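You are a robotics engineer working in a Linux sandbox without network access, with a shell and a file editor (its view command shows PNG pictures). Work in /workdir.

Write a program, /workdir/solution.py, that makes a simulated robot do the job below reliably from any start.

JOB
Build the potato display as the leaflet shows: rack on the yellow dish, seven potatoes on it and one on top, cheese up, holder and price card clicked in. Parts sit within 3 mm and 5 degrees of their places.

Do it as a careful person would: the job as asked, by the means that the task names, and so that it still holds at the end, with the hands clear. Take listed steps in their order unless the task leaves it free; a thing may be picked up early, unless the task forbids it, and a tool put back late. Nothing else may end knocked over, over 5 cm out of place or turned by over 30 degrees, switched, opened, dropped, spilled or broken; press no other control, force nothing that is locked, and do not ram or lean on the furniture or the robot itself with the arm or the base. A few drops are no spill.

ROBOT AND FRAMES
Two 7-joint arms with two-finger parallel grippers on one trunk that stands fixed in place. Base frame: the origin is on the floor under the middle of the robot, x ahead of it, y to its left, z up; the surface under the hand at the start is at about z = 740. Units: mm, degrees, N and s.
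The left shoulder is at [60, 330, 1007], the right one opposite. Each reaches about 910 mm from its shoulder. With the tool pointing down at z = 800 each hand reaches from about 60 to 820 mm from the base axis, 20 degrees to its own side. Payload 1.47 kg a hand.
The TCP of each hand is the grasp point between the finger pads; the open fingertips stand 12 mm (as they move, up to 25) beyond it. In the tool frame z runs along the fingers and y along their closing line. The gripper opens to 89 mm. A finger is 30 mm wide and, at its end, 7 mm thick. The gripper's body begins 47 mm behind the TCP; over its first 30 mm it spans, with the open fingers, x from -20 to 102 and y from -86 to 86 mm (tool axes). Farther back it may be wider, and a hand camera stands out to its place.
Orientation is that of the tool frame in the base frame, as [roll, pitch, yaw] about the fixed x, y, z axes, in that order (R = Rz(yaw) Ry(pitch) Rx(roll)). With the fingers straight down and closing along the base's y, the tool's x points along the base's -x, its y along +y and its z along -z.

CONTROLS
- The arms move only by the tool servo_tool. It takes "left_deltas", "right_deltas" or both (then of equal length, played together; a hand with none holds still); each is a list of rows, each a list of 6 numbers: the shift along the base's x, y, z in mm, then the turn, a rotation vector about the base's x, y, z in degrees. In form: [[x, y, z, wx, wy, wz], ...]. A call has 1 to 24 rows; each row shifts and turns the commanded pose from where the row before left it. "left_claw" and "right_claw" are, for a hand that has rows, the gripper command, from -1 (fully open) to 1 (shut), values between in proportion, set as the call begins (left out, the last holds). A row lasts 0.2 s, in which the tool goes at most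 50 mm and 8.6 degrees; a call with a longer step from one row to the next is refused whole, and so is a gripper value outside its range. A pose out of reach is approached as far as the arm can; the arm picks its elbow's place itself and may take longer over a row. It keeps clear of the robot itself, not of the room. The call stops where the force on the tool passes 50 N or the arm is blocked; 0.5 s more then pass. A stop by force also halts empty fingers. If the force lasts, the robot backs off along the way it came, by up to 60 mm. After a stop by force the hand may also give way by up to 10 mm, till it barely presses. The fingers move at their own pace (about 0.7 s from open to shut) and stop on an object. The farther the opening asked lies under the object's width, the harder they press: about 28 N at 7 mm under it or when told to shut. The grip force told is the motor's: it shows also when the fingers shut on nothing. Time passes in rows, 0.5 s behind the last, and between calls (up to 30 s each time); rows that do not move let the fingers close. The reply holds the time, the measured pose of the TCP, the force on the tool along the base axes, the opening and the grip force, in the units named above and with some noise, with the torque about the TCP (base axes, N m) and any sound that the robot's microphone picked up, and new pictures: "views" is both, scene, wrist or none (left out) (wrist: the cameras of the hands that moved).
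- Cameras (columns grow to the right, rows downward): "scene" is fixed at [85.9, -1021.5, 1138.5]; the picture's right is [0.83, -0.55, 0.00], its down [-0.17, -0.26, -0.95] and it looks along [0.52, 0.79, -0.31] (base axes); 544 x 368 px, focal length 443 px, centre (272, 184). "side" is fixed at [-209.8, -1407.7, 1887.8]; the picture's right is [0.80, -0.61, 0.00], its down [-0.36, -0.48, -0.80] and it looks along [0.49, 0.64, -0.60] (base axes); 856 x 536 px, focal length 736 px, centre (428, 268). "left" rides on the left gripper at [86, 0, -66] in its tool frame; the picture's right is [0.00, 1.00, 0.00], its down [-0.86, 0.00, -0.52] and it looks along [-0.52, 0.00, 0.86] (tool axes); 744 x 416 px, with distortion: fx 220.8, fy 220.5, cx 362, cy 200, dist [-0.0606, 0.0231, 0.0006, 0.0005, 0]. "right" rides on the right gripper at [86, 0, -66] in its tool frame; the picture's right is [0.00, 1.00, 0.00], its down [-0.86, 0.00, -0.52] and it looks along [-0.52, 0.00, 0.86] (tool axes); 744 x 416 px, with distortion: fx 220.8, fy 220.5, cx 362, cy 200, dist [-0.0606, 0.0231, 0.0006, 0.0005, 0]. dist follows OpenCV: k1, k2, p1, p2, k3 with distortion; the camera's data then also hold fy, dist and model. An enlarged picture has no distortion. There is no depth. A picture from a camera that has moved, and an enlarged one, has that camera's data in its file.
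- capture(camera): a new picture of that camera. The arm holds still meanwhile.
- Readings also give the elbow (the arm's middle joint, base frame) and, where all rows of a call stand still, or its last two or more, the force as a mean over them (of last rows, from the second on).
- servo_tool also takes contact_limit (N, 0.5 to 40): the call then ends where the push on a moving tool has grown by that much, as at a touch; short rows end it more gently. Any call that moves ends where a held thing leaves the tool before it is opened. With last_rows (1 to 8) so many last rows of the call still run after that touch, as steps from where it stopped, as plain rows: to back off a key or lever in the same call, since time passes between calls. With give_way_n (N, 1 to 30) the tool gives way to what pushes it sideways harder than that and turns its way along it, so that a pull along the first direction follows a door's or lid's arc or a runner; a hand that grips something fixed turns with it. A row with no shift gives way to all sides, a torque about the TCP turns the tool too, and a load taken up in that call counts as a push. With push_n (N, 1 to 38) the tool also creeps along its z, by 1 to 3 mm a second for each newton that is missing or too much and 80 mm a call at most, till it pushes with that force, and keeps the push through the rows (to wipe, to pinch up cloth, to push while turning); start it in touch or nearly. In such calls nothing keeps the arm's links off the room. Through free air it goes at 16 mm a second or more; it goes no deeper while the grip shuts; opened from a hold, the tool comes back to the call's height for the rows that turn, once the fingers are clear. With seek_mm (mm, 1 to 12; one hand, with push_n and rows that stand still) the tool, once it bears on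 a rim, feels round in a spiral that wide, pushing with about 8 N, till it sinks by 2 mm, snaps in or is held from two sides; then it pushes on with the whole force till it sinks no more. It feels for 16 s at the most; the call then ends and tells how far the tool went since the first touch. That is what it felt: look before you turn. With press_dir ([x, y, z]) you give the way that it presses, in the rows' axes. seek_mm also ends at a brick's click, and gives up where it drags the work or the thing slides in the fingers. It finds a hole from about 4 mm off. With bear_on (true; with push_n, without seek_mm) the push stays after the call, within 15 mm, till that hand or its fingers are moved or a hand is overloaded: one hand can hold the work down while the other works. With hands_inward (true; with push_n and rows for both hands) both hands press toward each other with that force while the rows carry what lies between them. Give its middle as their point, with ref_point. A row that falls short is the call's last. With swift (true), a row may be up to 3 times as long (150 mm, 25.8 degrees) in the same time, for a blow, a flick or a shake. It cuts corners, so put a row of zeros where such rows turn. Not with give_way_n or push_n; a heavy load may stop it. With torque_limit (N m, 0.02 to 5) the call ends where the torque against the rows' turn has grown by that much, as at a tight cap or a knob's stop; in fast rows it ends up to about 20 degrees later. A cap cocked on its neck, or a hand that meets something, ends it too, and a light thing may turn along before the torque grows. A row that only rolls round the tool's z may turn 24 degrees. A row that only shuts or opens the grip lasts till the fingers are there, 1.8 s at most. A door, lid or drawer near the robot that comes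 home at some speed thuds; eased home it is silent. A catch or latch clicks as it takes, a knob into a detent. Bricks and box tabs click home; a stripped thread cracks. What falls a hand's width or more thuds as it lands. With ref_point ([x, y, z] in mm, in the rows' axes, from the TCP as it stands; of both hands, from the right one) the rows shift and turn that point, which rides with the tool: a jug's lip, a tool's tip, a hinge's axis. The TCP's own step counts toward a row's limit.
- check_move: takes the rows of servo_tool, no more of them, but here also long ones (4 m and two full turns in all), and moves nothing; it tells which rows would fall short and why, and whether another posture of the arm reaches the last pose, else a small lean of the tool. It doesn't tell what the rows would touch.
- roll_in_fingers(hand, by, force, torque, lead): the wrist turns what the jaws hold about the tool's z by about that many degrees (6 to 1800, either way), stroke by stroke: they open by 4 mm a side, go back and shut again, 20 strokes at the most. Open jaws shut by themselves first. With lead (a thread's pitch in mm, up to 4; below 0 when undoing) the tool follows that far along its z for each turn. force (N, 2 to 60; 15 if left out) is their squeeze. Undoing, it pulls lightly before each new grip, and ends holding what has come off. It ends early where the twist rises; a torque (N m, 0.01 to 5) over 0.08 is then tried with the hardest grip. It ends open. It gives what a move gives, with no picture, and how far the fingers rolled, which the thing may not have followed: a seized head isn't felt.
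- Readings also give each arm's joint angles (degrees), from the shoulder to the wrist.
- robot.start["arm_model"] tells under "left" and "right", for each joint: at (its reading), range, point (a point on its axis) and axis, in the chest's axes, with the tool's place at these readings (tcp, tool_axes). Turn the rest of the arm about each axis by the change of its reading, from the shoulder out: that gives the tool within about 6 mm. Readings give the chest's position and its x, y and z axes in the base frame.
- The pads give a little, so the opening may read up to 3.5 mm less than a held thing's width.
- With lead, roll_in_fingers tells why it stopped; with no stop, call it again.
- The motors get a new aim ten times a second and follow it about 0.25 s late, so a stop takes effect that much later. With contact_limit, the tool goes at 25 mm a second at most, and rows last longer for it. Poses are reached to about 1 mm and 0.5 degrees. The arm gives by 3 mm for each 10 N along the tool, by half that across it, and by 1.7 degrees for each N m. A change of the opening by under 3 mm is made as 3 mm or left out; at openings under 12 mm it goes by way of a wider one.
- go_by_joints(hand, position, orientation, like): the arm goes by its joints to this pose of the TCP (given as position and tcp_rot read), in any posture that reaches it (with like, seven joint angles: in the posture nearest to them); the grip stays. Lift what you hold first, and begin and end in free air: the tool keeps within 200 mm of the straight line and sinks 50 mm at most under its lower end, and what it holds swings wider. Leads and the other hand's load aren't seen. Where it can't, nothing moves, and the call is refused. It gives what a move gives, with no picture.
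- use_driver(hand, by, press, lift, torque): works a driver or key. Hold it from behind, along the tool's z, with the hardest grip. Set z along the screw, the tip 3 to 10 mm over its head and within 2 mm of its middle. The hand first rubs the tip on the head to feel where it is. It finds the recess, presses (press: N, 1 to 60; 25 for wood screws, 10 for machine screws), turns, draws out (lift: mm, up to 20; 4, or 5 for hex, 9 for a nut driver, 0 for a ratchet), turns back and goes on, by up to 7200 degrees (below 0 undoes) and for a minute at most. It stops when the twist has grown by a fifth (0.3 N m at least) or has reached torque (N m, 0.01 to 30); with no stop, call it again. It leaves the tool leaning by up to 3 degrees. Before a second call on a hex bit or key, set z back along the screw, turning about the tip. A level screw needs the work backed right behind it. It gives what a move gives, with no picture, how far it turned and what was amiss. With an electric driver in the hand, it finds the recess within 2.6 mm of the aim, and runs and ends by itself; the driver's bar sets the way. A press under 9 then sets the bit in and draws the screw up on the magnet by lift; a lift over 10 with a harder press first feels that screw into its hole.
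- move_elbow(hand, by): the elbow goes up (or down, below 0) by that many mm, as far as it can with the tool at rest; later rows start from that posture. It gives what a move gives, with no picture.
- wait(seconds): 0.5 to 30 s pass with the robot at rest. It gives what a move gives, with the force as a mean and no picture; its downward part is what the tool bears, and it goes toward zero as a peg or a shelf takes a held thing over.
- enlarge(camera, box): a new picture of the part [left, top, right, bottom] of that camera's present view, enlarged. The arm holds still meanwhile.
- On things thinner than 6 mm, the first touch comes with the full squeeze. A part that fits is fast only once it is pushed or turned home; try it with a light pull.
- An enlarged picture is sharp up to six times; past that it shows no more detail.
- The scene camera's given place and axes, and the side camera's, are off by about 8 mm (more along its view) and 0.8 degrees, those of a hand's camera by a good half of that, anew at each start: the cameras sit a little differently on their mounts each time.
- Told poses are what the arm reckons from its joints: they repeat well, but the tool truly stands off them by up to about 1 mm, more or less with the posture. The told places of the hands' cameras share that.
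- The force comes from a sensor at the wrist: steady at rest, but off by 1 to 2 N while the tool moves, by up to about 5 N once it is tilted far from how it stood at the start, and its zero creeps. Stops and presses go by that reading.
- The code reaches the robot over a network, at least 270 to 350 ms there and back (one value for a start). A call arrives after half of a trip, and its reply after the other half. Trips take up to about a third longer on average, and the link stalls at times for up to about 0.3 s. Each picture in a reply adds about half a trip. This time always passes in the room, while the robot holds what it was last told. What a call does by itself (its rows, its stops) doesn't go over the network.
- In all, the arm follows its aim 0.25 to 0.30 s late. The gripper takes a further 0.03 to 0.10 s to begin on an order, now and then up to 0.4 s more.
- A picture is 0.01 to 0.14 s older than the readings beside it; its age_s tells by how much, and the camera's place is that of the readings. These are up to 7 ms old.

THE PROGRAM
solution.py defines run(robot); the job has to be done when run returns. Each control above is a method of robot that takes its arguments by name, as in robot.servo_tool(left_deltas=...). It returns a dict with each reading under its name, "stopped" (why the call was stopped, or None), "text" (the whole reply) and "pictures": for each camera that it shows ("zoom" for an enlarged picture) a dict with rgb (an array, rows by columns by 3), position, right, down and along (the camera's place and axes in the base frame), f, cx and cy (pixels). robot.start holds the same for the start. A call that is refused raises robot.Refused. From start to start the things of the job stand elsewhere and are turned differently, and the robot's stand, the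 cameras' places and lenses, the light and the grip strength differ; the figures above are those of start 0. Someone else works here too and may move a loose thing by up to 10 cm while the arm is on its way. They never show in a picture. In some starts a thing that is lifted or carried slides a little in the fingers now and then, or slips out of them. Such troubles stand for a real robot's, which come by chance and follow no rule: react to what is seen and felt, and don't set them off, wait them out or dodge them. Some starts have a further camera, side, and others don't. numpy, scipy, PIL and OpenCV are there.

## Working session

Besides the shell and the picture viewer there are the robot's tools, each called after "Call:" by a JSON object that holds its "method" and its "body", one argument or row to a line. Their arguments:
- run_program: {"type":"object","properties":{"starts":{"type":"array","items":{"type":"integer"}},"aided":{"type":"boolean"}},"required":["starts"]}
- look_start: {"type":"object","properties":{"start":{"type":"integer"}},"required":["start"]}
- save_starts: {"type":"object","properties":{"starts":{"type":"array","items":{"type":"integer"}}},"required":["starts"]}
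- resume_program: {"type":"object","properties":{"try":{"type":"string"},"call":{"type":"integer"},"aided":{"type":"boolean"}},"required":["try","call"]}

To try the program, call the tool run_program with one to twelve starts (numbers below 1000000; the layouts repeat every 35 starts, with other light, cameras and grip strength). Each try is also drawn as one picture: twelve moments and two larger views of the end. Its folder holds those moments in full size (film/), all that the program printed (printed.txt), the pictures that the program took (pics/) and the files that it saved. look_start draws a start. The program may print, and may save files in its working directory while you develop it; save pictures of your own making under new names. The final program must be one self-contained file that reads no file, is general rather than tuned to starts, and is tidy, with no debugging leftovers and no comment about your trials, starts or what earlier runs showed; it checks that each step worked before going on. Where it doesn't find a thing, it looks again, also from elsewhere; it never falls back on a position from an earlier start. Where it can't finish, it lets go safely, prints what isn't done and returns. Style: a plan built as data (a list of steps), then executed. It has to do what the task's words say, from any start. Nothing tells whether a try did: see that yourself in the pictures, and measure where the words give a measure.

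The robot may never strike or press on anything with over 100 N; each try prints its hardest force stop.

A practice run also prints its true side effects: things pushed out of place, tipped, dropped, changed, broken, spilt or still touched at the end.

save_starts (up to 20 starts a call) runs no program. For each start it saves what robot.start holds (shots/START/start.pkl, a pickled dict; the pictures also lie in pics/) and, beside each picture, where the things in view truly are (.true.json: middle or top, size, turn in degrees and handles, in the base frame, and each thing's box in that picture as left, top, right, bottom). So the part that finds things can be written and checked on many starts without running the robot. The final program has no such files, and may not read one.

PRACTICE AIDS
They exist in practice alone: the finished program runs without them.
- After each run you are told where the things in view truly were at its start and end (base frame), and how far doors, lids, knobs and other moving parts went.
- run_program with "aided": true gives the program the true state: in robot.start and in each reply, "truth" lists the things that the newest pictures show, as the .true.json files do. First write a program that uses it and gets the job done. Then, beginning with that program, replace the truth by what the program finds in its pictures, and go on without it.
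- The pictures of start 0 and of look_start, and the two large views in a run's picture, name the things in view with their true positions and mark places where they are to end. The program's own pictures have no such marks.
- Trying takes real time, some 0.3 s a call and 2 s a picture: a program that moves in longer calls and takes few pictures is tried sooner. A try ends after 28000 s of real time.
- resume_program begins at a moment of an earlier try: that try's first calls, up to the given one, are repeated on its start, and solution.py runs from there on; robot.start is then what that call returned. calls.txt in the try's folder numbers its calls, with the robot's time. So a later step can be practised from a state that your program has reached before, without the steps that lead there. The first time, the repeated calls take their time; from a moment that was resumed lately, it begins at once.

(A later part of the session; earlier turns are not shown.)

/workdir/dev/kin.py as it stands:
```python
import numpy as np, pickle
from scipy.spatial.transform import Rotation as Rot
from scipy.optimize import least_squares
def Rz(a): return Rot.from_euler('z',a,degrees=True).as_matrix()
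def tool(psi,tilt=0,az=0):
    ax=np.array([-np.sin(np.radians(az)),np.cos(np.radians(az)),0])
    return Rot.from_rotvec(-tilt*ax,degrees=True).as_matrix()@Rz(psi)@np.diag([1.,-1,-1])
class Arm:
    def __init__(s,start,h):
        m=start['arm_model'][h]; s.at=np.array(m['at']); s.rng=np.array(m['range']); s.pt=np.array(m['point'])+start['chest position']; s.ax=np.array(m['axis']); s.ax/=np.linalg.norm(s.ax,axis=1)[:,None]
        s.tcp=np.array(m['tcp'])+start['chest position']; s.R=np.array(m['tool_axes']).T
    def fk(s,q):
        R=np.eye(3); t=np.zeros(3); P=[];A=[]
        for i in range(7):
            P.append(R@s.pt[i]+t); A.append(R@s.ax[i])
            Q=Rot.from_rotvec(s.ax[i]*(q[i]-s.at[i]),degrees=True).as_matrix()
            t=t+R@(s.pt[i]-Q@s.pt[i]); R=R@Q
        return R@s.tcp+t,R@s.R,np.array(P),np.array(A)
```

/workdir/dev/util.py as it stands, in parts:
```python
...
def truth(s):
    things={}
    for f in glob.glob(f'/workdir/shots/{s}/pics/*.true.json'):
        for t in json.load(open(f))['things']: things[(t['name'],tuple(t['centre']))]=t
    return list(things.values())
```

View /workdir/pics/a.png

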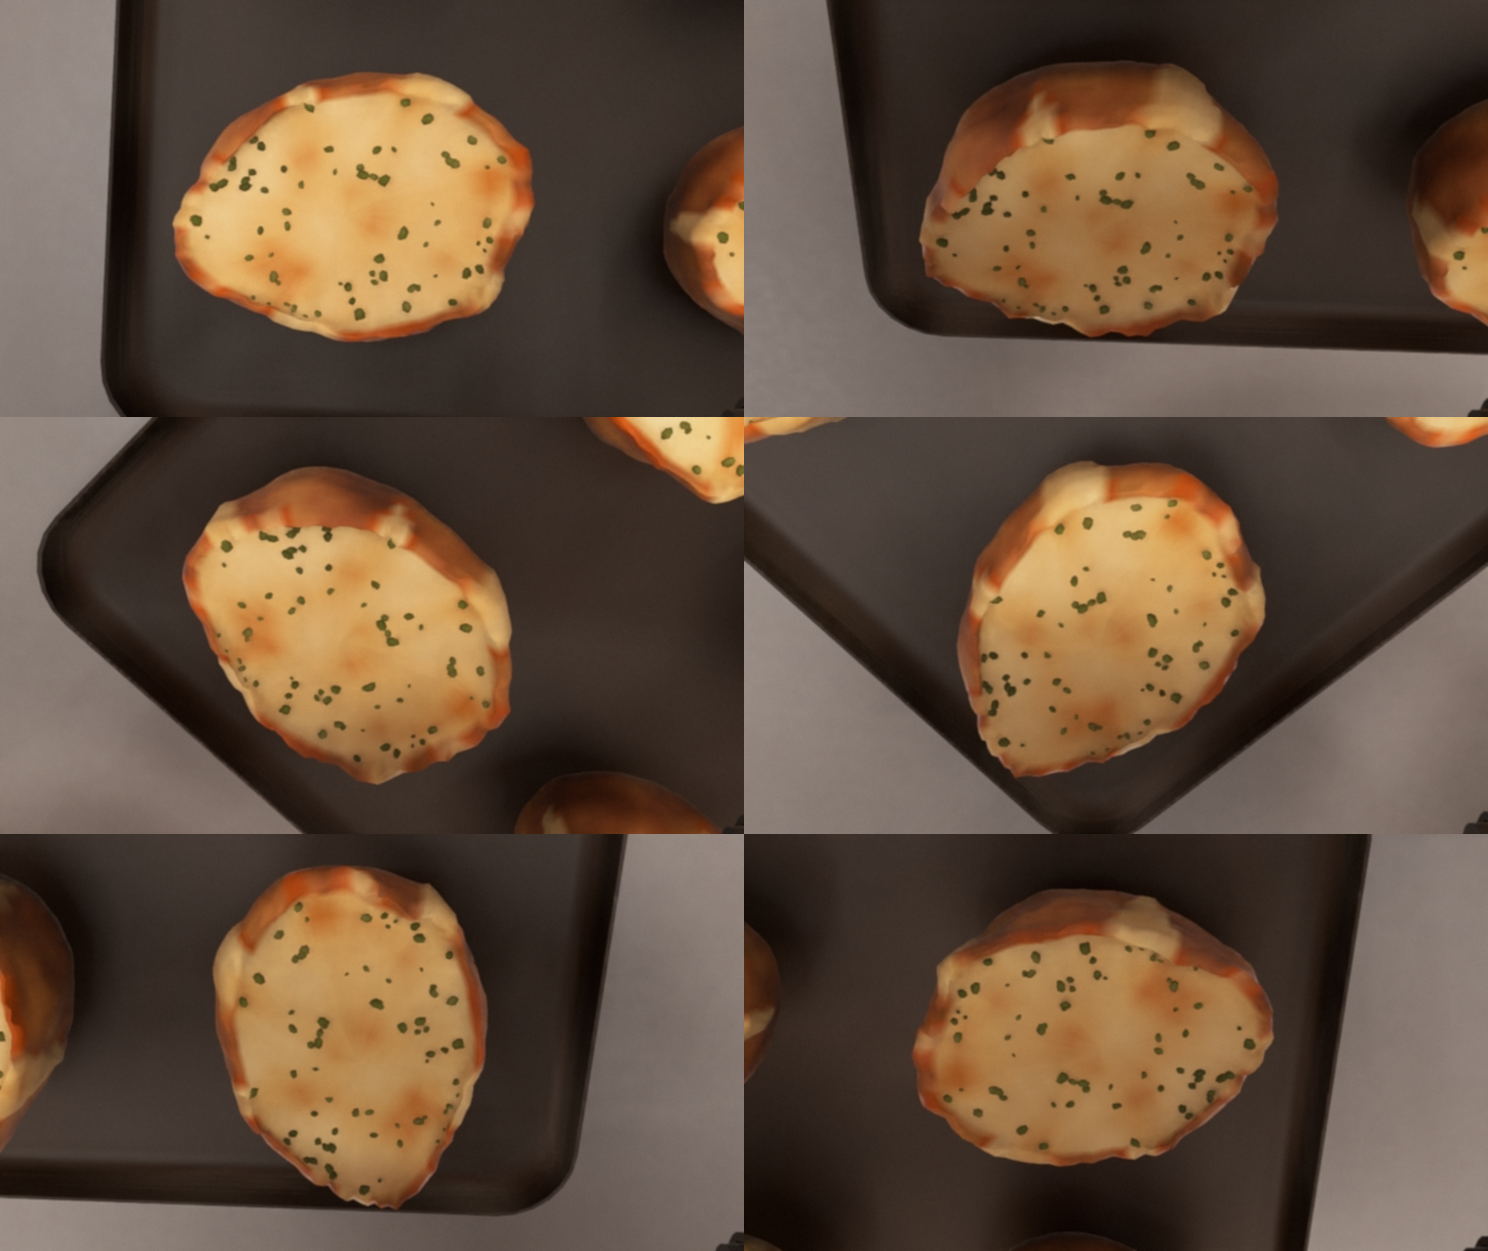

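View /workdir/pics/b.png

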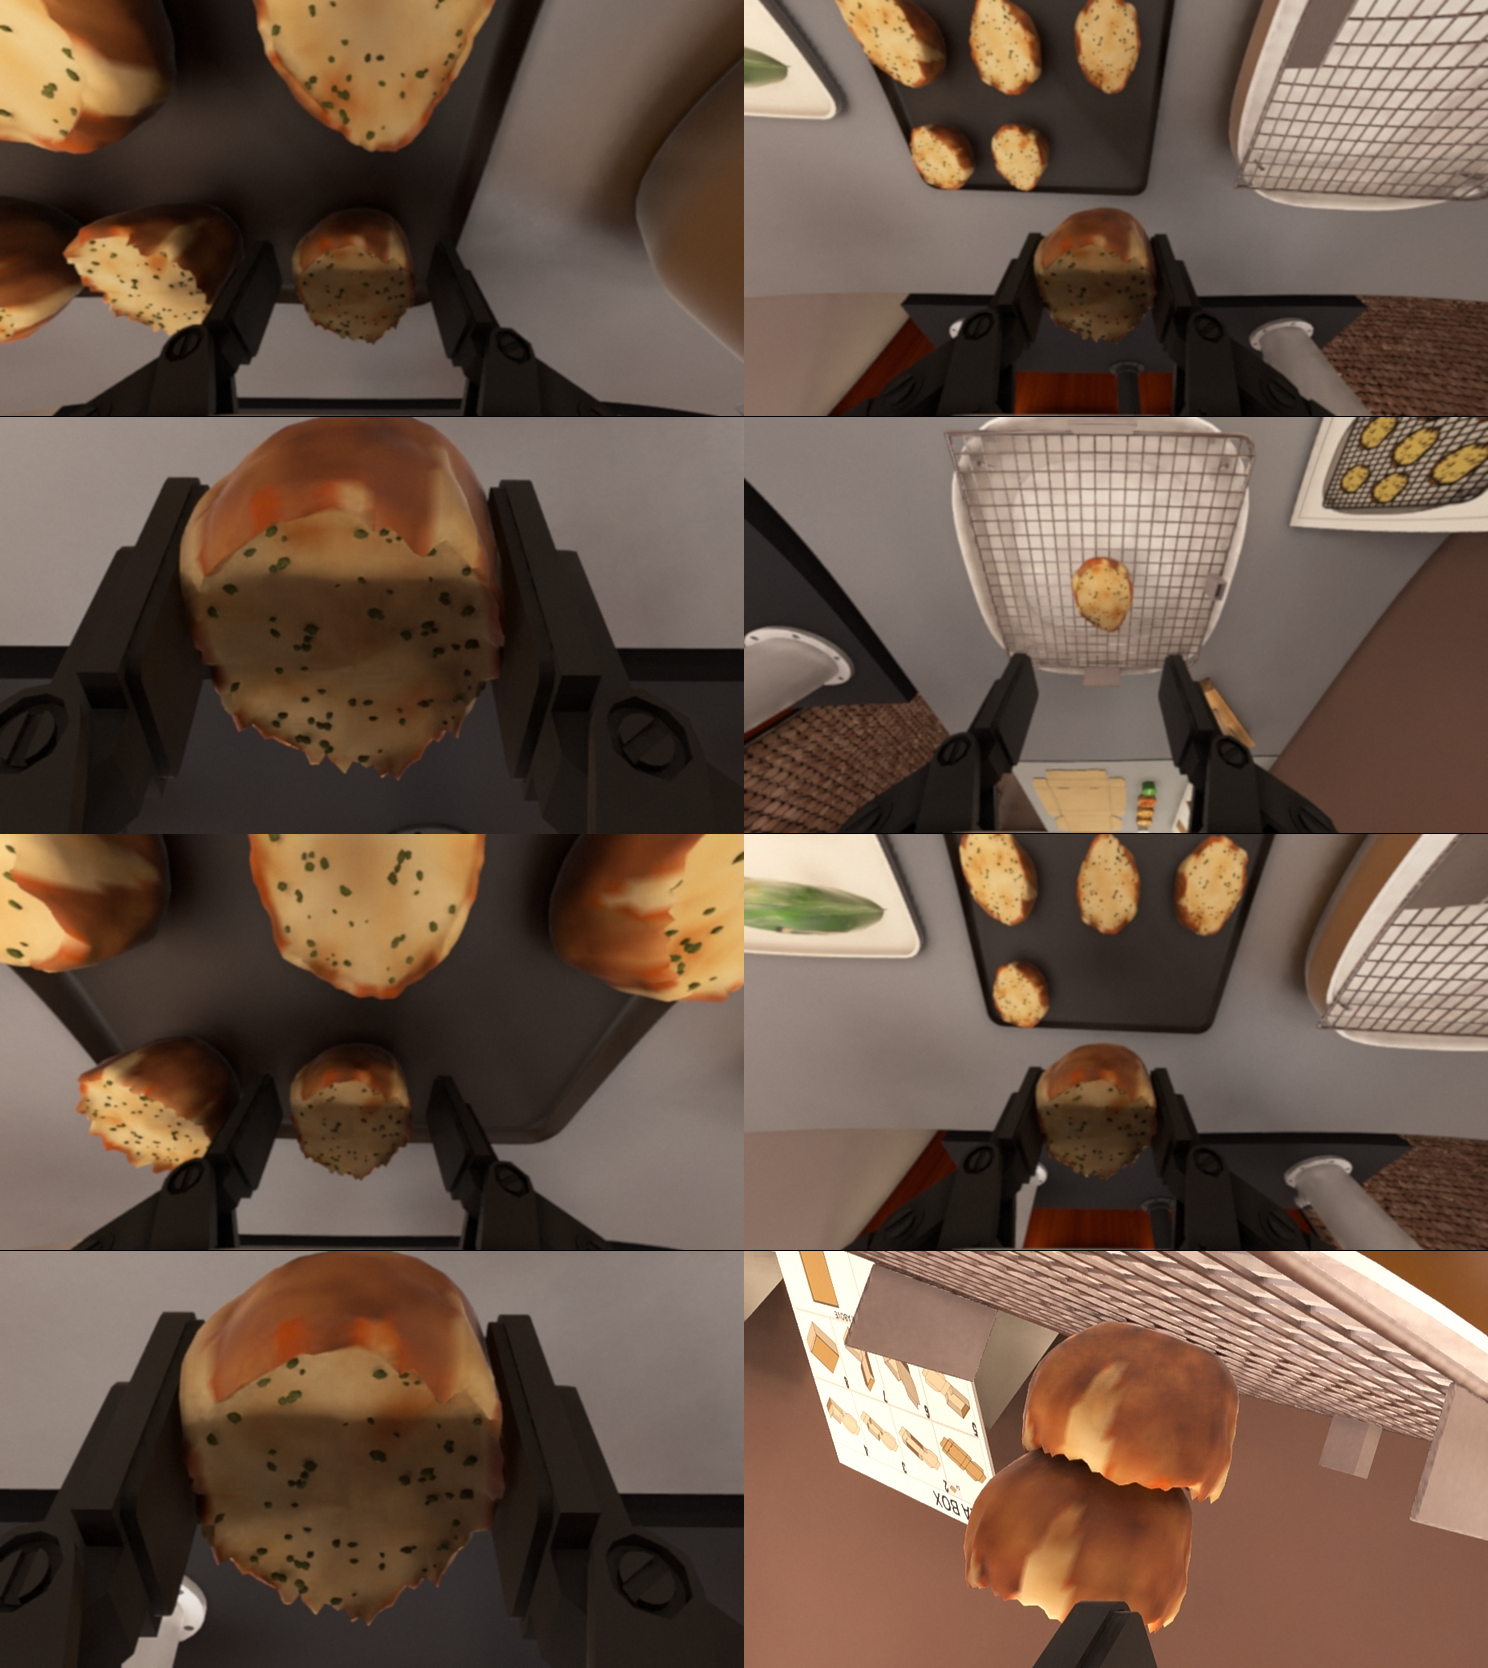

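```bash
cd /workdir/dev; cat > reach.py <<'EOF'
from util import *
from kin import *
SH={'right':np.array([60,-330,1007.]),'left':np.array([60,330,1007.])}
def stretch(h,p,R):
    z=R[:,2]; c=np.array(p)-247*z-SH[h]; a=c@z; r=np.linalg.norm(c-a*z)
    return np.hypot(a,r-76)
for s in range(20):
    T=truth(s); g=lambda n:[t for t in T if t['name']==n][0]
    d=g('square yellow dish'); hd=g('card holder'); cd=g('cheese potato price card')
    res=(d['yaw']+90+45)%90-45; D=np.array(d['centre']); so=D+Rz(res)@[107,0,0]
    out=f"{s:2d} dish {D[:2]} {res:4.0f} card_ins "+' '.join('%d'%stretch('right',[so[0],so[1],1020],tool(res+90,t,res+90)) for t in (0,20,35,50,65,80))
    out+=' | hold_ins '+' '.join('%d'%stretch('right',[so[0]-8,so[1],935],tool(res,t,res)) for t in (30,))
    p=D+Rz(res)@[69,47,0]
    out+=' | pot %d'%stretch('right',[p[0],p[1],870],tool(0))
    n=hd['yaw']+90; H=np.array(hd['centre'])
    out+=' | hold_get '+' '.join('%d'%stretch('right',[H[0]-7,H[1],830],tool(n,t,n)) for t in (30,45,60))
    C=np.array(cd['centre'])
    out+=' | card_get '+' '.join('%d'%stretch('right',[C[0],C[1],818],tool(n+90,t,n+90)) for t in (-45,0,20,35))
    print(out)
EOF
python3 reach.py; grep -h leaflet -A0 ../shots/*/pics/*.true.json | wc -l
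```

```text
 0 dish [ 575. -186.]   -3 card_ins 618 594 577 563 552 545 | hold_ins 457 | pot 550 | hold_get 563 537 523 | card_get 616 735 806 859
 1 dish [ 597. -164.]    3 card_ins 645 626 613 602 593 588 | hold_ins 483 | pot 575 | hold_get 574 540 522 | card_get 662 743 794 833
 2 dish [ 684. -232.]   -3 card_ins 709 694 682 673 665 660 | hold_ins 551 | pot 643 | hold_get 616 579 566 | card_get 740 745 760 774
 3 dish [ 627. -176.]   -1 card_ins 667 646 631 618 609 602 | hold_ins 508 | pot 601 | hold_get 621 585 571 | card_get 754 736 739 746
 4 dish [ 589. -199.]    3 card_ins 630 616 606 597 590 585 | hold_ins 466 | pot 557 | hold_get 576 539 527 | card_get 698 714 733 752
 5 dish [ 607. -158.]    5 card_ins 656 639 628 618 610 605 | hold_ins 494 | pot 586 | hold_get 569 536 519 | card_get 646 739 797 840
 6 dish [ 555. -167.]  -20 card_ins 592 545 512 484 462 450 | hold_ins 445 | pot 539 | hold_get 607 571 556 | card_get 721 755 783 806
 7 dish [ 626. -149.]    2 card_ins 673 653 638 626 616 610 | hold_ins 515 | pot 607 | hold_get 664 632 614 | card_get 808 711 675 657
 8 dish [ 598. -212.]    0 card_ins 635 619 607 597 590 585 | hold_ins 472 | pot 563 | hold_get 555 519 506 | card_get 672 695 719 740
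 9 dish [ 635. -116.]   -1 card_ins 689 661 641 625 612 604 | hold_ins 534 | pot 628 | hold_get 510 477 460 | card_get 592 681 737 779
10 dish [ 636. -175.]   -2 card_ins 675 653 637 624 613 607 | hold_ins 517 | pot 610 | hold_get 600 564 548 | card_get 736 701 696 698
11 dish [ 579. -114.]    5 card_ins 643 620 604 591 580 574 | hold_ins 483 | pot 577 | hold_get 585 552 534 | card_get 665 756 813 855
12 dish [ 469. -177.]    8 card_ins 533 517 506 496 489 483 | hold_ins 362 | pot 452 | hold_get 497 461 448 | card_get 607 650 684 713
13 dish [ 631. -143.]   -2 card_ins 678 651 633 617 605 598 | hold_ins 521 | pot 616 | hold_get 540 504 492 | card_get 668 669 683 697
14 dish [ 618. -187.]   -6 card_ins 655 628 610 594 582 575 | hold_ins 497 | pot 591 | hold_get 631 597 578 | card_get 720 799 849 887
15 dish [ 623. -203.]    2 card_ins 659 645 635 627 620 615 | hold_ins 498 | pot 588 | hold_get 677 642 623 | card_get 818 756 738 730
16 dish [ 529. -212.]  -13 card_ins 567 534 510 490 474 464 | hold_ins 407 | pot 502 | hold_get 578 544 526 | card_get 667 747 798 837
17 dish [ 595. -209.]    4 card_ins 634 622 614 607 601 597 | hold_ins 470 | pot 559 | hold_get 598 566 548 | card_get 674 771 831 875
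18 dish [ 597. -293.]   -3 card_ins 625 616 609 603 598 595 | hold_ins 459 | pot 548 | hold_get 593 556 543 | card_get 722 715 724 735
19 dish [ 608. -155.]   -2 card_ins 654 629 611 596 584 577 | hold_ins 496 | pot 590 | hold_get 467 432 421 | card_get 583 614 643 668
0
```

```bash
cd /workdir/dev; cat > motion0.py <<'EOF'
import numpy as np, cv2, json
from scipy.spatial.transform import Rotation
from PIL import Image
SHOULDER={'right':np.array([60.,-330,1007]),'left':np.array([60.,330,1007])}
CAM_AT=np.array([86.,0,-66]); CAM_ALONG=np.array([-0.5185,0,0.855])
def turn(axis,deg): return Rotation.from_euler(axis,deg,degrees=True).as_matrix()
def wrap(a,period=360): return (a+period/2)%period-period/2
def heading(deg): return turn('z',deg)[:,0]
def up(h): return np.array([0.,0.,h])
def at(p,z): return np.array([p[0],p[1],z],float)
def tool(psi,tilt=0): return turn('z',psi)@turn('y',-tilt)@np.diag([1.,-1,-1])
def psi_of(R): return np.degrees(np.arctan2(R[0,1],-R[1,1]))
def stretch(h,p,R):
    z=R[:,2]; c=p-247*z-SHOULDER[h]; a=c@z
    return np.hypot(a,np.linalg.norm(c-a*z)-76)
class Hand:
    def __init__(s,robot,name):
        s.robot=robot; s.name=name; s.reply=robot.start; s.sync(); s.psi=180 if name=='right' else -180
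    def read(s,k): return s.reply[s.name+'_'+k]
    @property
    def p(s): return np.array(s.read('position'),float)
    @property
    def R(s): return Rotation.from_euler('xyz',s.read('tcp_rot'),degrees=True).as_matrix()
    def sync(s): s.aim=(s.p,s.R)
    def notes(s): return [l for l in s.reply['text'].split('\n') if 'joints allow' not in l and not l.startswith(('left_','right_','chest','clock'))]
    def say(s,t): print(t,s.name,s.reply['clock'],s.read('position'),'F',s.read('contact_force'),'w',s.read('width'),s.read('gripper_force'),np.round(s.read('joint angles')).astype(int).tolist(),s.notes())
    def send(s,rows,width=None,**kw):
        if width is not None: kw[s.name+'_claw']=float(np.clip(1-2*width/88.7,-1,1))
        s.reply=s.robot.servo_tool(**{s.name+'_deltas':rows},**kw)
    def go(s,p,R=None,step=40,spin=7,width=None,**kw):
        p0,R0=s.aim; R=R0 if R is None else R; p=np.array(p,float)
        d=p-SHOULDER[s.name]; mid=np.degrees(np.arctan2(d[1],d[0]))+(-25 if s.name=='right' else 25)
        a=s.psi+wrap(psi_of(R0)-s.psi); b=mid+wrap(psi_of(R)-mid)
        if abs(wrap(b-a))<25: b=a+wrap(b-a)
        L0=turn('z',-a)@R0; w=Rotation.from_matrix(turn('z',-b)@R@L0.T).as_rotvec()
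        n=int(max(1,np.ceil(np.linalg.norm(p-p0)/step),np.ceil(np.hypot(b-a,np.degrees(np.linalg.norm(w)))/spin)))
        Rs=[turn('z',a+(b-a)*k/n)@Rotation.from_rotvec(w*k/n).as_matrix()@L0 for k in range(n+1)]
        rows=[[*map(float,(p-p0)/n),*map(float,Rotation.from_matrix(Rs[k+1]@Rs[k].T).as_rotvec(degrees=True))] for k in range(n)]
        for k in range(0,n,24):
            s.send(rows[k:k+24],width,**kw)
            if s.reply['stopped'] or 'out of reach' in s.reply['text']:
                s.sync(); s.psi=a+(b-a)*min(n,k+12)/n
                if 'as much as was asked' not in s.reply['text']: s.say('STOP')
                return False
            if s.notes(): s.say('NOTE')
        s.aim=(p,R); s.psi=b
        e=np.linalg.norm(s.p-p)
        if e>2.5: s.say('ERR %.1f'%e)
        return True
    def grip(s,width): s.send([[0]*6]*2,width)
    def look_from(s,eye,R,**kw): return s.go(np.array(eye)-R@CAM_AT,R,**kw)
    def look_at(s,X,dist,R,**kw): return s.look_from(np.array(X)-dist*R@CAM_ALONG,R,**kw)
    def keep(s,r,key,name):
        p=r['pictures'][key]; s.truth=r.get('truth')
        if name:
            Image.fromarray(p['rgb']).save(name+'.png')
            d={k:(v.tolist() if hasattr(v,'tolist') else v) for k,v in p.items() if k!='rgb'}
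            d['tcp']=s.read('position'); d['rot']=s.read('tcp_rot'); d['width']=s.read('width'); d['truth']=r.get('truth')
            json.dump(d,open(name+'.json','w'))
        return p
    def cap(s,name=None): return s.keep(s.robot.capture(camera=s.name),s.name,name)
    def zoom(s,X,half,name=None):
        R=s.R; eye=s.p+R@CAM_AT; al=R@CAM_ALONG; ri=R[:,1]; q=np.array([ri,np.cross(al,ri),al])@(np.array(X)-eye)
        u=362+220.8*q[0]/q[2]; v=200+220.8*q[1]/q[2]; h=220.8*half/q[2]
        return s.keep(s.robot.enlarge(camera=s.name,box=[int(max(0,u-h)),int(max(0,v-h)),int(min(744,u+h)),int(min(416,v+h))]),'zoom',name)
    def find(s,name,near=None):
        T=[t for t in s.truth if t['name']==name]
        if near is not None: T.sort(key=lambda t:np.hypot(*(np.array(t['centre'][:2])-near[:2])))
        return T[0] if T else None
def short(t): return None if t is None else (t['centre'],t['yaw'],t['tilt'])
EOF
cat > e7.py <<'EOF'
def run(robot):
    R=Hand(robot,'right'); L=Hand(robot,'left')
    T=robot.start['truth']; g=lambda n:[t for t in T if t['name']==n]
    L.go([330,330,1080],tool(0,20))
    R.look_from([480,-350,1200],tool(0,31)); R.cap('survey')
    print('leaflet',short(R.find('leaflet')),'block',short(R.find('slotted block')))
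    k=R.find('potato rack'); d=R.find('square yellow dish')
    R.zoom(at(k['centre'],760),220,'rack_far')
    R.look_at(at(d['centre'],811)+[-20,0,0],290,tool(0,31)); R.cap('dish_w'); d=R.find('square yellow dish'); R.zoom(at(d['centre'],811),160,'dish_z')
    for it in range(3):
        R.look_at(at(k['centre'],760)+[-20,0,0],300,tool(0,31)); R.cap('rack_w'); k2=R.find('potato rack')
        if np.allclose(k2['centre'],k['centre'],atol=3): break
        print('MOVED rack',short(k),short(k2)); k=k2
    R.zoom(at(k['centre'],760),175,'rack_z')
    for it in range(3):
        side=90 if abs(wrap(k['yaw']+90+45))<160 else -90
        tab=at(k['centre'],786)+117*heading(k['yaw']); G=tool(k['yaw']+side)
        R.go(at(tab,940),G,width=30); R.go(at(tab,840)); R.cap('rack_hover'); k2=R.find('potato rack')
        if np.allclose(k2['centre'],k['centre'],atol=3): break
        print('MOVED rack',short(k),short(k2)); k=k2; R.go(at(tab,940))
    R.go(tab,step=15); R.grip(0); R.cap('rack_grip'); print('rack gripped',short(k),short(R.find('potato rack')))
    R.go(at(tab,936),step=20); R.cap('rack_up'); print('rack up',short(R.find('potato rack'))); R.say('up')
    d=R.find('square yellow dish') or d
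    yaw=-90+wrap(d['yaw'],90)
    for f in (0.33,0.67,1):
        y=k['yaw']+wrap(yaw-k['yaw'])*f; c=np.array(k['centre'])*(1-f)+np.array(d['centre'])*f
        R.go(at(c+117*heading(y),936),tool(y+side),step=30)
    tab=at(d['centre'],841)+117*heading(yaw)
    R.go(tab+up(25)); R.cap('rack_over'); print('rack over',short(R.find('potato rack')),short(R.find('square yellow dish')),short(d))
    R.go(tab-up(5),step=5,contact_limit=2); R.cap('rack_down'); R.say('down'); R.grip(30); R.go(at(tab,950))
    R.look_at(at(d['centre'],811)+[-20,0,0],290,tool(0,31)); R.zoom(at(d['centre'],811),160,'rack_on'); k=R.find('potato rack'); print('rack on',short(k))
    P=sorted(g('cheese potato'),key=lambda t:np.hypot(t['centre'][0]-60,t['centre'][1]+330))
    places=[(47.4,69),(-47.4,69),(76,0),(0,0)]
    for i,(t,pl) in enumerate(zip(P,places)):
        if stretch('right',at(t['centre'],900),tool(0))>630: break
        for it in range(3):
            R.go(at(t['centre'],900),tool(wrap(t['yaw'],180)),width=76); R.zoom(at(t['centre'],780),50,'pot%d_a'%i); t2=R.find('cheese potato',np.array(t['centre']))
            if np.allclose(t2['centre'],t['centre'],atol=3): break
            print('MOVED potato',short(t),short(t2)); t=t2
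        R.go(at(t['centre'],780),step=25); R.grip(40); R.go(at(t['centre'],890),step=25)
        q=at(k['centre'],851)+turn('z',k['yaw'])@[pl[0],pl[1],0]
        R.go(at(q,890),tool(wrap(t['yaw'],180)+wrap(k['yaw']-t['yaw'])),step=30); R.go(q+up(20))
        R.zoom(R.p,36,'pot%d_b'%i); R.cap('pot%d_c'%i); print('potato in hand',short(R.find('cheese potato',q)),q.round(),R.read('width'))
        R.go(q-up(8),step=4,contact_limit=2); R.grip(62); R.go(at(q,920)); R.zoom(at(q,850),50,'pot%d_d'%i)
        print('potato placed',short(R.find('cheese potato',q)))
EOF
cat motion0.py e7.py > ../solution.py
```

```text
(no output)
```

Call:
{"method": "run_program", "body": {
  "starts": [1,2,3,4,5,6,7,8,9,10,11,12],
  "aided": true
}}

```text
start 1: the program ran to its end; ended at 101 s after 58 calls; force stops 0; side effects: none; picture: runs/009_start1/film.png
truly, at the start (base frame, mm): square yellow dish middle [597.0, -164.0, 776.0], turned -87.0 degrees; potato rack middle [484.0, -495.0, 765.0], turned 53.0 degrees; cheese potato middle [528.0, 66.0, 764.0], turned -176.0 degrees; cheese potato middle [528.0, 152.0, 764.0], turned 177.0 degrees; cheese potato middle [525.0, 235.0, 764.0], turned 2.0 degrees; cheese potato middle [626.0, 67.0, 764.0], turned -179.0 degrees; cheese potato middle [623.0, 150.0, 764.0], turned -3.0 degrees; cheese potato middle [625.0, 239.0, 764.0], turned -174.0 degrees; cheese potato middle [723.0, 65.0, 764.0], turned 5.0 degrees; cheese potato middle [724.0, 154.0, 764.0], turned 179.0 degrees; card holder middle [818.0, -361.0, 811.0], turned -66.0 degrees; cheese potato price card middle [866.0, -465.0, 781.0], turned -66.0 degrees; dark baking tray middle [625.0, 152.0, 746.0], turned -89.0 degrees; uncapped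 kale pouch middle [557.0, 400.0, 806.0], turned -87.0 degrees
truly, at the end (base frame, mm): square yellow dish middle [597.0, -164.0, 776.0], turned -87.0 degrees; potato rack middle [598.0, -163.0, 820.0], turned -87.0 degrees; cheese potato middle [669.0, -206.0, 835.0], turned -87.0 degrees; cheese potato middle [664.0, -114.0, 835.0], turned -88.0 degrees; cheese potato middle [525.0, 235.0, 764.0], turned 2.0 degrees; cheese potato middle [626.0, 67.0, 764.0], turned -179.0 degrees; cheese potato middle [623.0, 150.0, 764.0], turned -3.0 degrees; cheese potato middle [625.0, 239.0, 764.0], turned -174.0 degrees; cheese potato middle [723.0, 65.0, 764.0], turned 5.0 degrees; cheese potato middle [724.0, 154.0, 764.0], turned 179.0 degrees; card holder middle [818.0, -361.0, 811.0], turned -66.0 degrees; cheese potato price card middle [866.0, -465.0, 781.0], turned -66.0 degrees; leaflet middle [895.0, 68.0, 873.0], turned -91.0 degrees; dark baking tray middle [625.0, 152.0, 746.0], turned -89.0 degrees; uncapped kale pouch middle [557.0, 400.0, 806.0], turned -87.0 degrees; slotted block middle [843.0, -413.0, 754.0], turned -66.0 degrees
truly, parts that move: pizza box inner wall turns from 90 (shut) to 0 (open) degrees: 0 at the start, 0 to 0 on the way, 0 at the end; pizza box wall top turns from 90 (shut) to 0 (open) degrees: -0 at the start, -0 to -0 on the way, -0 at the end; pizza box front wall turns from 90 (shut) to 0 (open) degrees: -0 at the start, -0 to -0 on the way, -0 at the end
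leaflet None block None
rack gripped ([484.0, -495.0, 765.0], 53.0, 0) ([485.0, -495.0, 765.0], 53.0, 0)
rack up ([484.0, -495.0, 912.0], 53.0, 1)
up right 36.9 [554.7, -401.2, 936.7] F [0.0, 0.1, -1.9] w 2.0 24.4 [10, 8, -19, 113, 3, 60, 26] []
rack over ([597.0, -164.0, 838.0], -87.0, 1) ([597.0, -164.0, 776.0], -87.0, 0) ([597.0, -164.0, 776.0], -87.0, 0)
down right 48.1 [603.8, -280.2, 846.1] F [-0.5, -0.1, 2.1] w 2.0 24.4 [36, 27, -35, 108, 19, 51, 169] ["stopped in row 6 (right hand): the force on the tool changed by as much as was asked; the commanded pose now lies on the row's line, as far along as the tool got"]
rack on ([598.0, -163.0, 820.0], -87.0, 0)
potato in hand ([669.0, -206.0, 855.0], -87.0, 0) [ 669. -207.  851.] 52.4
potato placed ([669.0, -206.0, 835.0], -87.0, 0)
potato in hand ([663.0, -114.0, 855.0], -88.0, 1) [ 664. -112.  851.] 52.4
potato placed ([664.0, -114.0, 835.0], -88.0, 0)

start 2: the program ran to its end; ended at 145 s after 83 calls; force stops 0; side effects: none; picture: runs/009_start2/film.png
truly, at the start (base frame, mm): square yellow dish middle [684.0, -232.0, 776.0], turned -93.0 degrees; potato rack middle [586.0, -555.0, 765.0], turned 159.0 degrees; cheese potato middle [521.0, -10.0, 764.0], turned -178.0 degrees; cheese potato middle [523.0, 76.0, 764.0], turned 175.0 degrees; cheese potato middle [522.0, 159.0, 764.0], turned 0.0 degrees; cheese potato middle [620.0, -11.0, 764.0], turned 179.0 degrees; cheese potato middle [619.0, 71.0, 764.0], turned -5.0 degrees; cheese potato middle [622.0, 161.0, 764.0], turned -176.0 degrees; cheese potato middle [716.0, -16.0, 764.0], turned 3.0 degrees; cheese potato middle [719.0, 73.0, 764.0], turned 177.0 degrees; card holder middle [857.0, -487.0, 811.0], turned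 -102.0 degrees; cheese potato price card middle [834.0, -600.0, 781.0], turned -102.0 degrees; dark baking tray middle [620.0, 73.0, 746.0], turned -91.0 degrees; uncapped kale pouch middle [607.0, 350.0, 806.0], turned -87.0 degrees; uncapped kale pouch middle [677.0, 350.0, 806.0], turned -92.0 degrees; uncapped kale pouch middle [747.0, 350.0, 806.0], turned -89.0 degrees
truly, at the end (base frame, mm): square yellow dish middle [684.0, -232.0, 776.0], turned -93.0 degrees; potato rack middle [685.0, -231.0, 820.0], turned -93.0 degrees; cheese potato middle [545.0, -28.0, 765.0], turned -143.0 degrees; cheese potato middle [757.0, -185.0, 835.0], turned -93.0 degrees; cheese potato middle [685.0, -232.0, 835.0], turned -93.0 degrees; cheese potato middle [681.0, -305.0, 835.0], turned -89.0 degrees; cheese potato middle [619.0, 71.0, 764.0], turned -5.0 degrees; cheese potato middle [622.0, 161.0, 764.0], turned -176.0 degrees; cheese potato middle [716.0, -16.0, 764.0], turned 3.0 degrees; cheese potato middle [719.0, 73.0, 764.0], turned 177.0 degrees; card holder middle [857.0, -487.0, 811.0], turned -102.0 degrees; cheese potato price card middle [834.0, -600.0, 781.0], turned -102.0 degrees; dark baking tray middle [620.0, 73.0, 746.0], turned -91.0 degrees; leaflet middle [949.0, 39.0, 873.0], turned -90.0 degrees; slotted block middle [846.0, -544.0, 754.0], turned -102.0 degrees; uncapped kale pouch middle [607.0, 350.0, 806.0], turned -87.0 degrees
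truly, parts that move: pizza box inner wall turns from 90 (shut) to 0 (open) degrees: 0 at the start, 0 to 0 on the way, 0 at the end; pizza box wall top turns from 90 (shut) to 0 (open) degrees: -0 at the start, -0 to -0 on the way, -0 at the end; pizza box front wall turns from 90 (shut) to 0 (open) degrees: -0 at the start, -0 to -0 on the way, -0 at the end; pizza box right front ear turns from 90 (shut) to 0 (open) degrees: -0 at the start, -0 to -0 on the way, -0 at the end
leaflet None block None
ERR 2.5 right 30.8 [476.8, -512.3, 842.4] F [0.3, 0.0, 0.3] w 29.7 0.0 [-16, 8, -8, 130, 2, 42, 86] []
rack gripped ([586.0, -555.0, 765.0], 159.0, 0) ([585.0, -555.0, 765.0], 159.0, 0)
ERR 2.6 right 37.8 [475.8, -512.6, 938.4] F [0.2, -0.4, -2.3] w 2.0 24.4 [-15, -1, -9, 123, 0, 59, 87] []
rack up ([585.0, -556.0, 913.0], 159.0, 1)
up right 37.8 [475.8, -512.6, 938.4] F [0.2, -0.4, -2.3] w 2.0 24.4 [-15, -1, -9, 123, 0, 59, 87] []
ERR 2.8 right 45.0 [676.8, -348.6, 938.6] F [0.1, 0.0, -1.4] w 2.0 25.0 [-6, 30, 5, 80, -3, 69, 3] []
rack over ([684.0, -231.0, 836.0], -93.0, 1) ([684.0, -232.0, 776.0], -93.0, 0) ([684.0, -232.0, 776.0], -93.0, 0)
down right 49.0 [677.7, -348.8, 849.7] F [0.4, 0.0, -1.0] w 2.0 25.0 [-6, 35, 5, 88, -3, 57, 3] ["stopped in row 6 (right hand): the force on the tool changed by as much as was asked; the commanded pose now lies on the row's line, as far along as the tool got"]
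rack on ([685.0, -231.0, 820.0], -93.0, 0)
ERR 6.6 right 61.7 [520.4, -14.4, 775.1] F [0.5, -1.2, -2.2] w 76.3 0.1 [20, 33, 16, 106, -13, 43, 41] []
STOP right 65.4 [520.2, -10.4, 845.5] F [0.3, -0.2, -0.5] w 39.6 0.0 [19, 26, 18, 104, -10, 52, 39] ['stopped in row 4 (right hand): the held thing left the tool; the commanded pose is now the measured one']
potato in hand ([716.0, -16.0, 764.0], 3.0, 0) [ 751. -282.  851.] 39.6
potato placed ([716.0, -16.0, 764.0], 3.0, 0)
potato in hand ([756.0, -185.0, 855.0], -93.0, 0) [ 756. -187.  851.] 52.4
STOP right 99.7 [754.8, -187.2, 907.7] F [0.6, 0.3, 0.0] w 62.0 0.1 [8, 68, 20, 22, -18, 91, -72] ['right hand out of reach, approached as far as the arm can: row 2 (row 2: the arm is stretched; short by 12.0 mm and 0.0 degrees)']
potato placed ([757.0, -185.0, 835.0], -93.0, 0)
potato in hand ([680.0, -306.0, 855.0], -89.0, 3) [ 681. -307.  851.] 52.4
potato placed ([681.0, -305.0, 835.0], -89.0, 0)
ERR 2.7 right 125.5 [523.0, 157.7, 902.2] F [0.6, 0.4, 0.0] w 75.9 0.0 [38, 46, 14, 61, -10, 73, 51] []
ERR 3.2 right 128.0 [522.5, 157.3, 782.7] F [0.8, 0.4, 0.2] w 75.9 0.1 [38, 53, 13, 70, -12, 59, 52] []
potato in hand ([685.0, -232.0, 854.0], -93.0, 0) [ 685. -231.  851.] 52.4
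potato placed ([685.0, -232.0, 835.0], -93.0, 0)

start 3: the program ran to its end; ended at 116 s after 70 calls; force stops 0; side effects: none; picture: runs/009_start3/film.png
truly, at the start (base frame, mm): square yellow dish middle [627.0, -176.0, 776.0], turned -91.0 degrees; potato rack middle [606.0, -517.0, 765.0], turned -112.0 degrees; cheese potato middle [484.0, 57.0, 764.0], turned -177.0 degrees; cheese potato middle [484.0, 143.0, 764.0], turned 176.0 degrees; cheese potato middle [481.0, 225.0, 764.0], turned 1.0 degrees; cheese potato middle [582.0, 57.0, 764.0], turned -180.0 degrees; cheese potato middle [579.0, 140.0, 764.0], turned -4.0 degrees; cheese potato middle [581.0, 229.0, 764.0], turned -175.0 degrees; cheese potato middle [678.0, 54.0, 764.0], turned 4.0 degrees; cheese potato middle [679.0, 143.0, 764.0], turned 178.0 degrees; card holder middle [873.0, -411.0, 811.0], turned -104.0 degrees; cheese potato price card middle [847.0, -523.0, 781.0], turned -104.0 degrees; dark baking tray middle [580.0, 141.0, 746.0], turned -90.0 degrees; uncapped kale pouch middle [607.0, 400.0, 806.0], turned -87.0 degrees; uncapped kale pouch middle [677.0, 400.0, 806.0], turned -92.0 degrees; uncapped kale pouch middle [747.0, 400.0, 806.0], turned -89.0 degrees
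truly, at the end (base frame, mm): square yellow dish middle [627.0, -176.0, 776.0], turned -91.0 degrees; potato rack middle [627.0, -174.0, 820.0], turned -91.0 degrees; cheese potato middle [695.0, -222.0, 835.0], turned -91.0 degrees; cheese potato middle [696.0, -128.0, 835.0], turned -91.0 degrees; cheese potato middle [481.0, 225.0, 764.0], turned 1.0 degrees; cheese potato middle [626.0, -250.0, 835.0], turned -91.0 degrees; cheese potato middle [579.0, 140.0, 764.0], turned -4.0 degrees; cheese potato middle [581.0, 229.0, 764.0], turned -175.0 degrees; cheese potato middle [678.0, 54.0, 764.0], turned 4.0 degrees; cheese potato middle [679.0, 143.0, 764.0], turned 178.0 degrees; card holder middle [873.0, -411.0, 811.0], turned -104.0 degrees; cheese potato price card middle [847.0, -523.0, 781.0], turned -104.0 degrees; slotted block middle [861.0, -467.0, 754.0], turned -104.0 degrees; uncapped kale pouch middle [607.0, 400.0, 806.0], turned -87.0 degrees; leaflet middle [905.0, 41.0, 873.0], turned -89.0 degrees; dark baking tray middle [580.0, 141.0, 746.0], turned -90.0 degrees
truly, parts that move: pizza box inner wall turns from 90 (shut) to 0 (open) degrees: 0 at the start, 0 to 0 on the way, 0 at the end; pizza box wall top turns from 90 (shut) to 0 (open) degrees: -0 at the start, -0 to -0 on the way, -0 at the end; pizza box front wall turns from 90 (shut) to 0 (open) degrees: -0 at the start, -0 to -0 on the way, -0 at the end; pizza box left front ear turns from 90 (shut) to 0 (open) degrees: -0 at the start, -0 to -0 on the way, -0 at the end
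ERR 2.8 right 13.9 [438.7, -352.1, 1098.1] F [-0.1, 0.8, -0.2] w 88.7 0.0 [14, -45, -14, 144, -14, 50, 8] []
leaflet None block None
ERR 2.6 right 18.0 [567.2, -178.2, 999.8] F [0.2, 0.5, 0.1] w 88.7 0.0 [16, -7, 3, 131, -19, 28, 33] []
rack gripped ([606.0, -517.0, 765.0], -112.0, 0) ([605.0, -518.0, 765.0], -112.0, 0)
rack up ([605.0, -517.0, 913.0], -112.0, 1)
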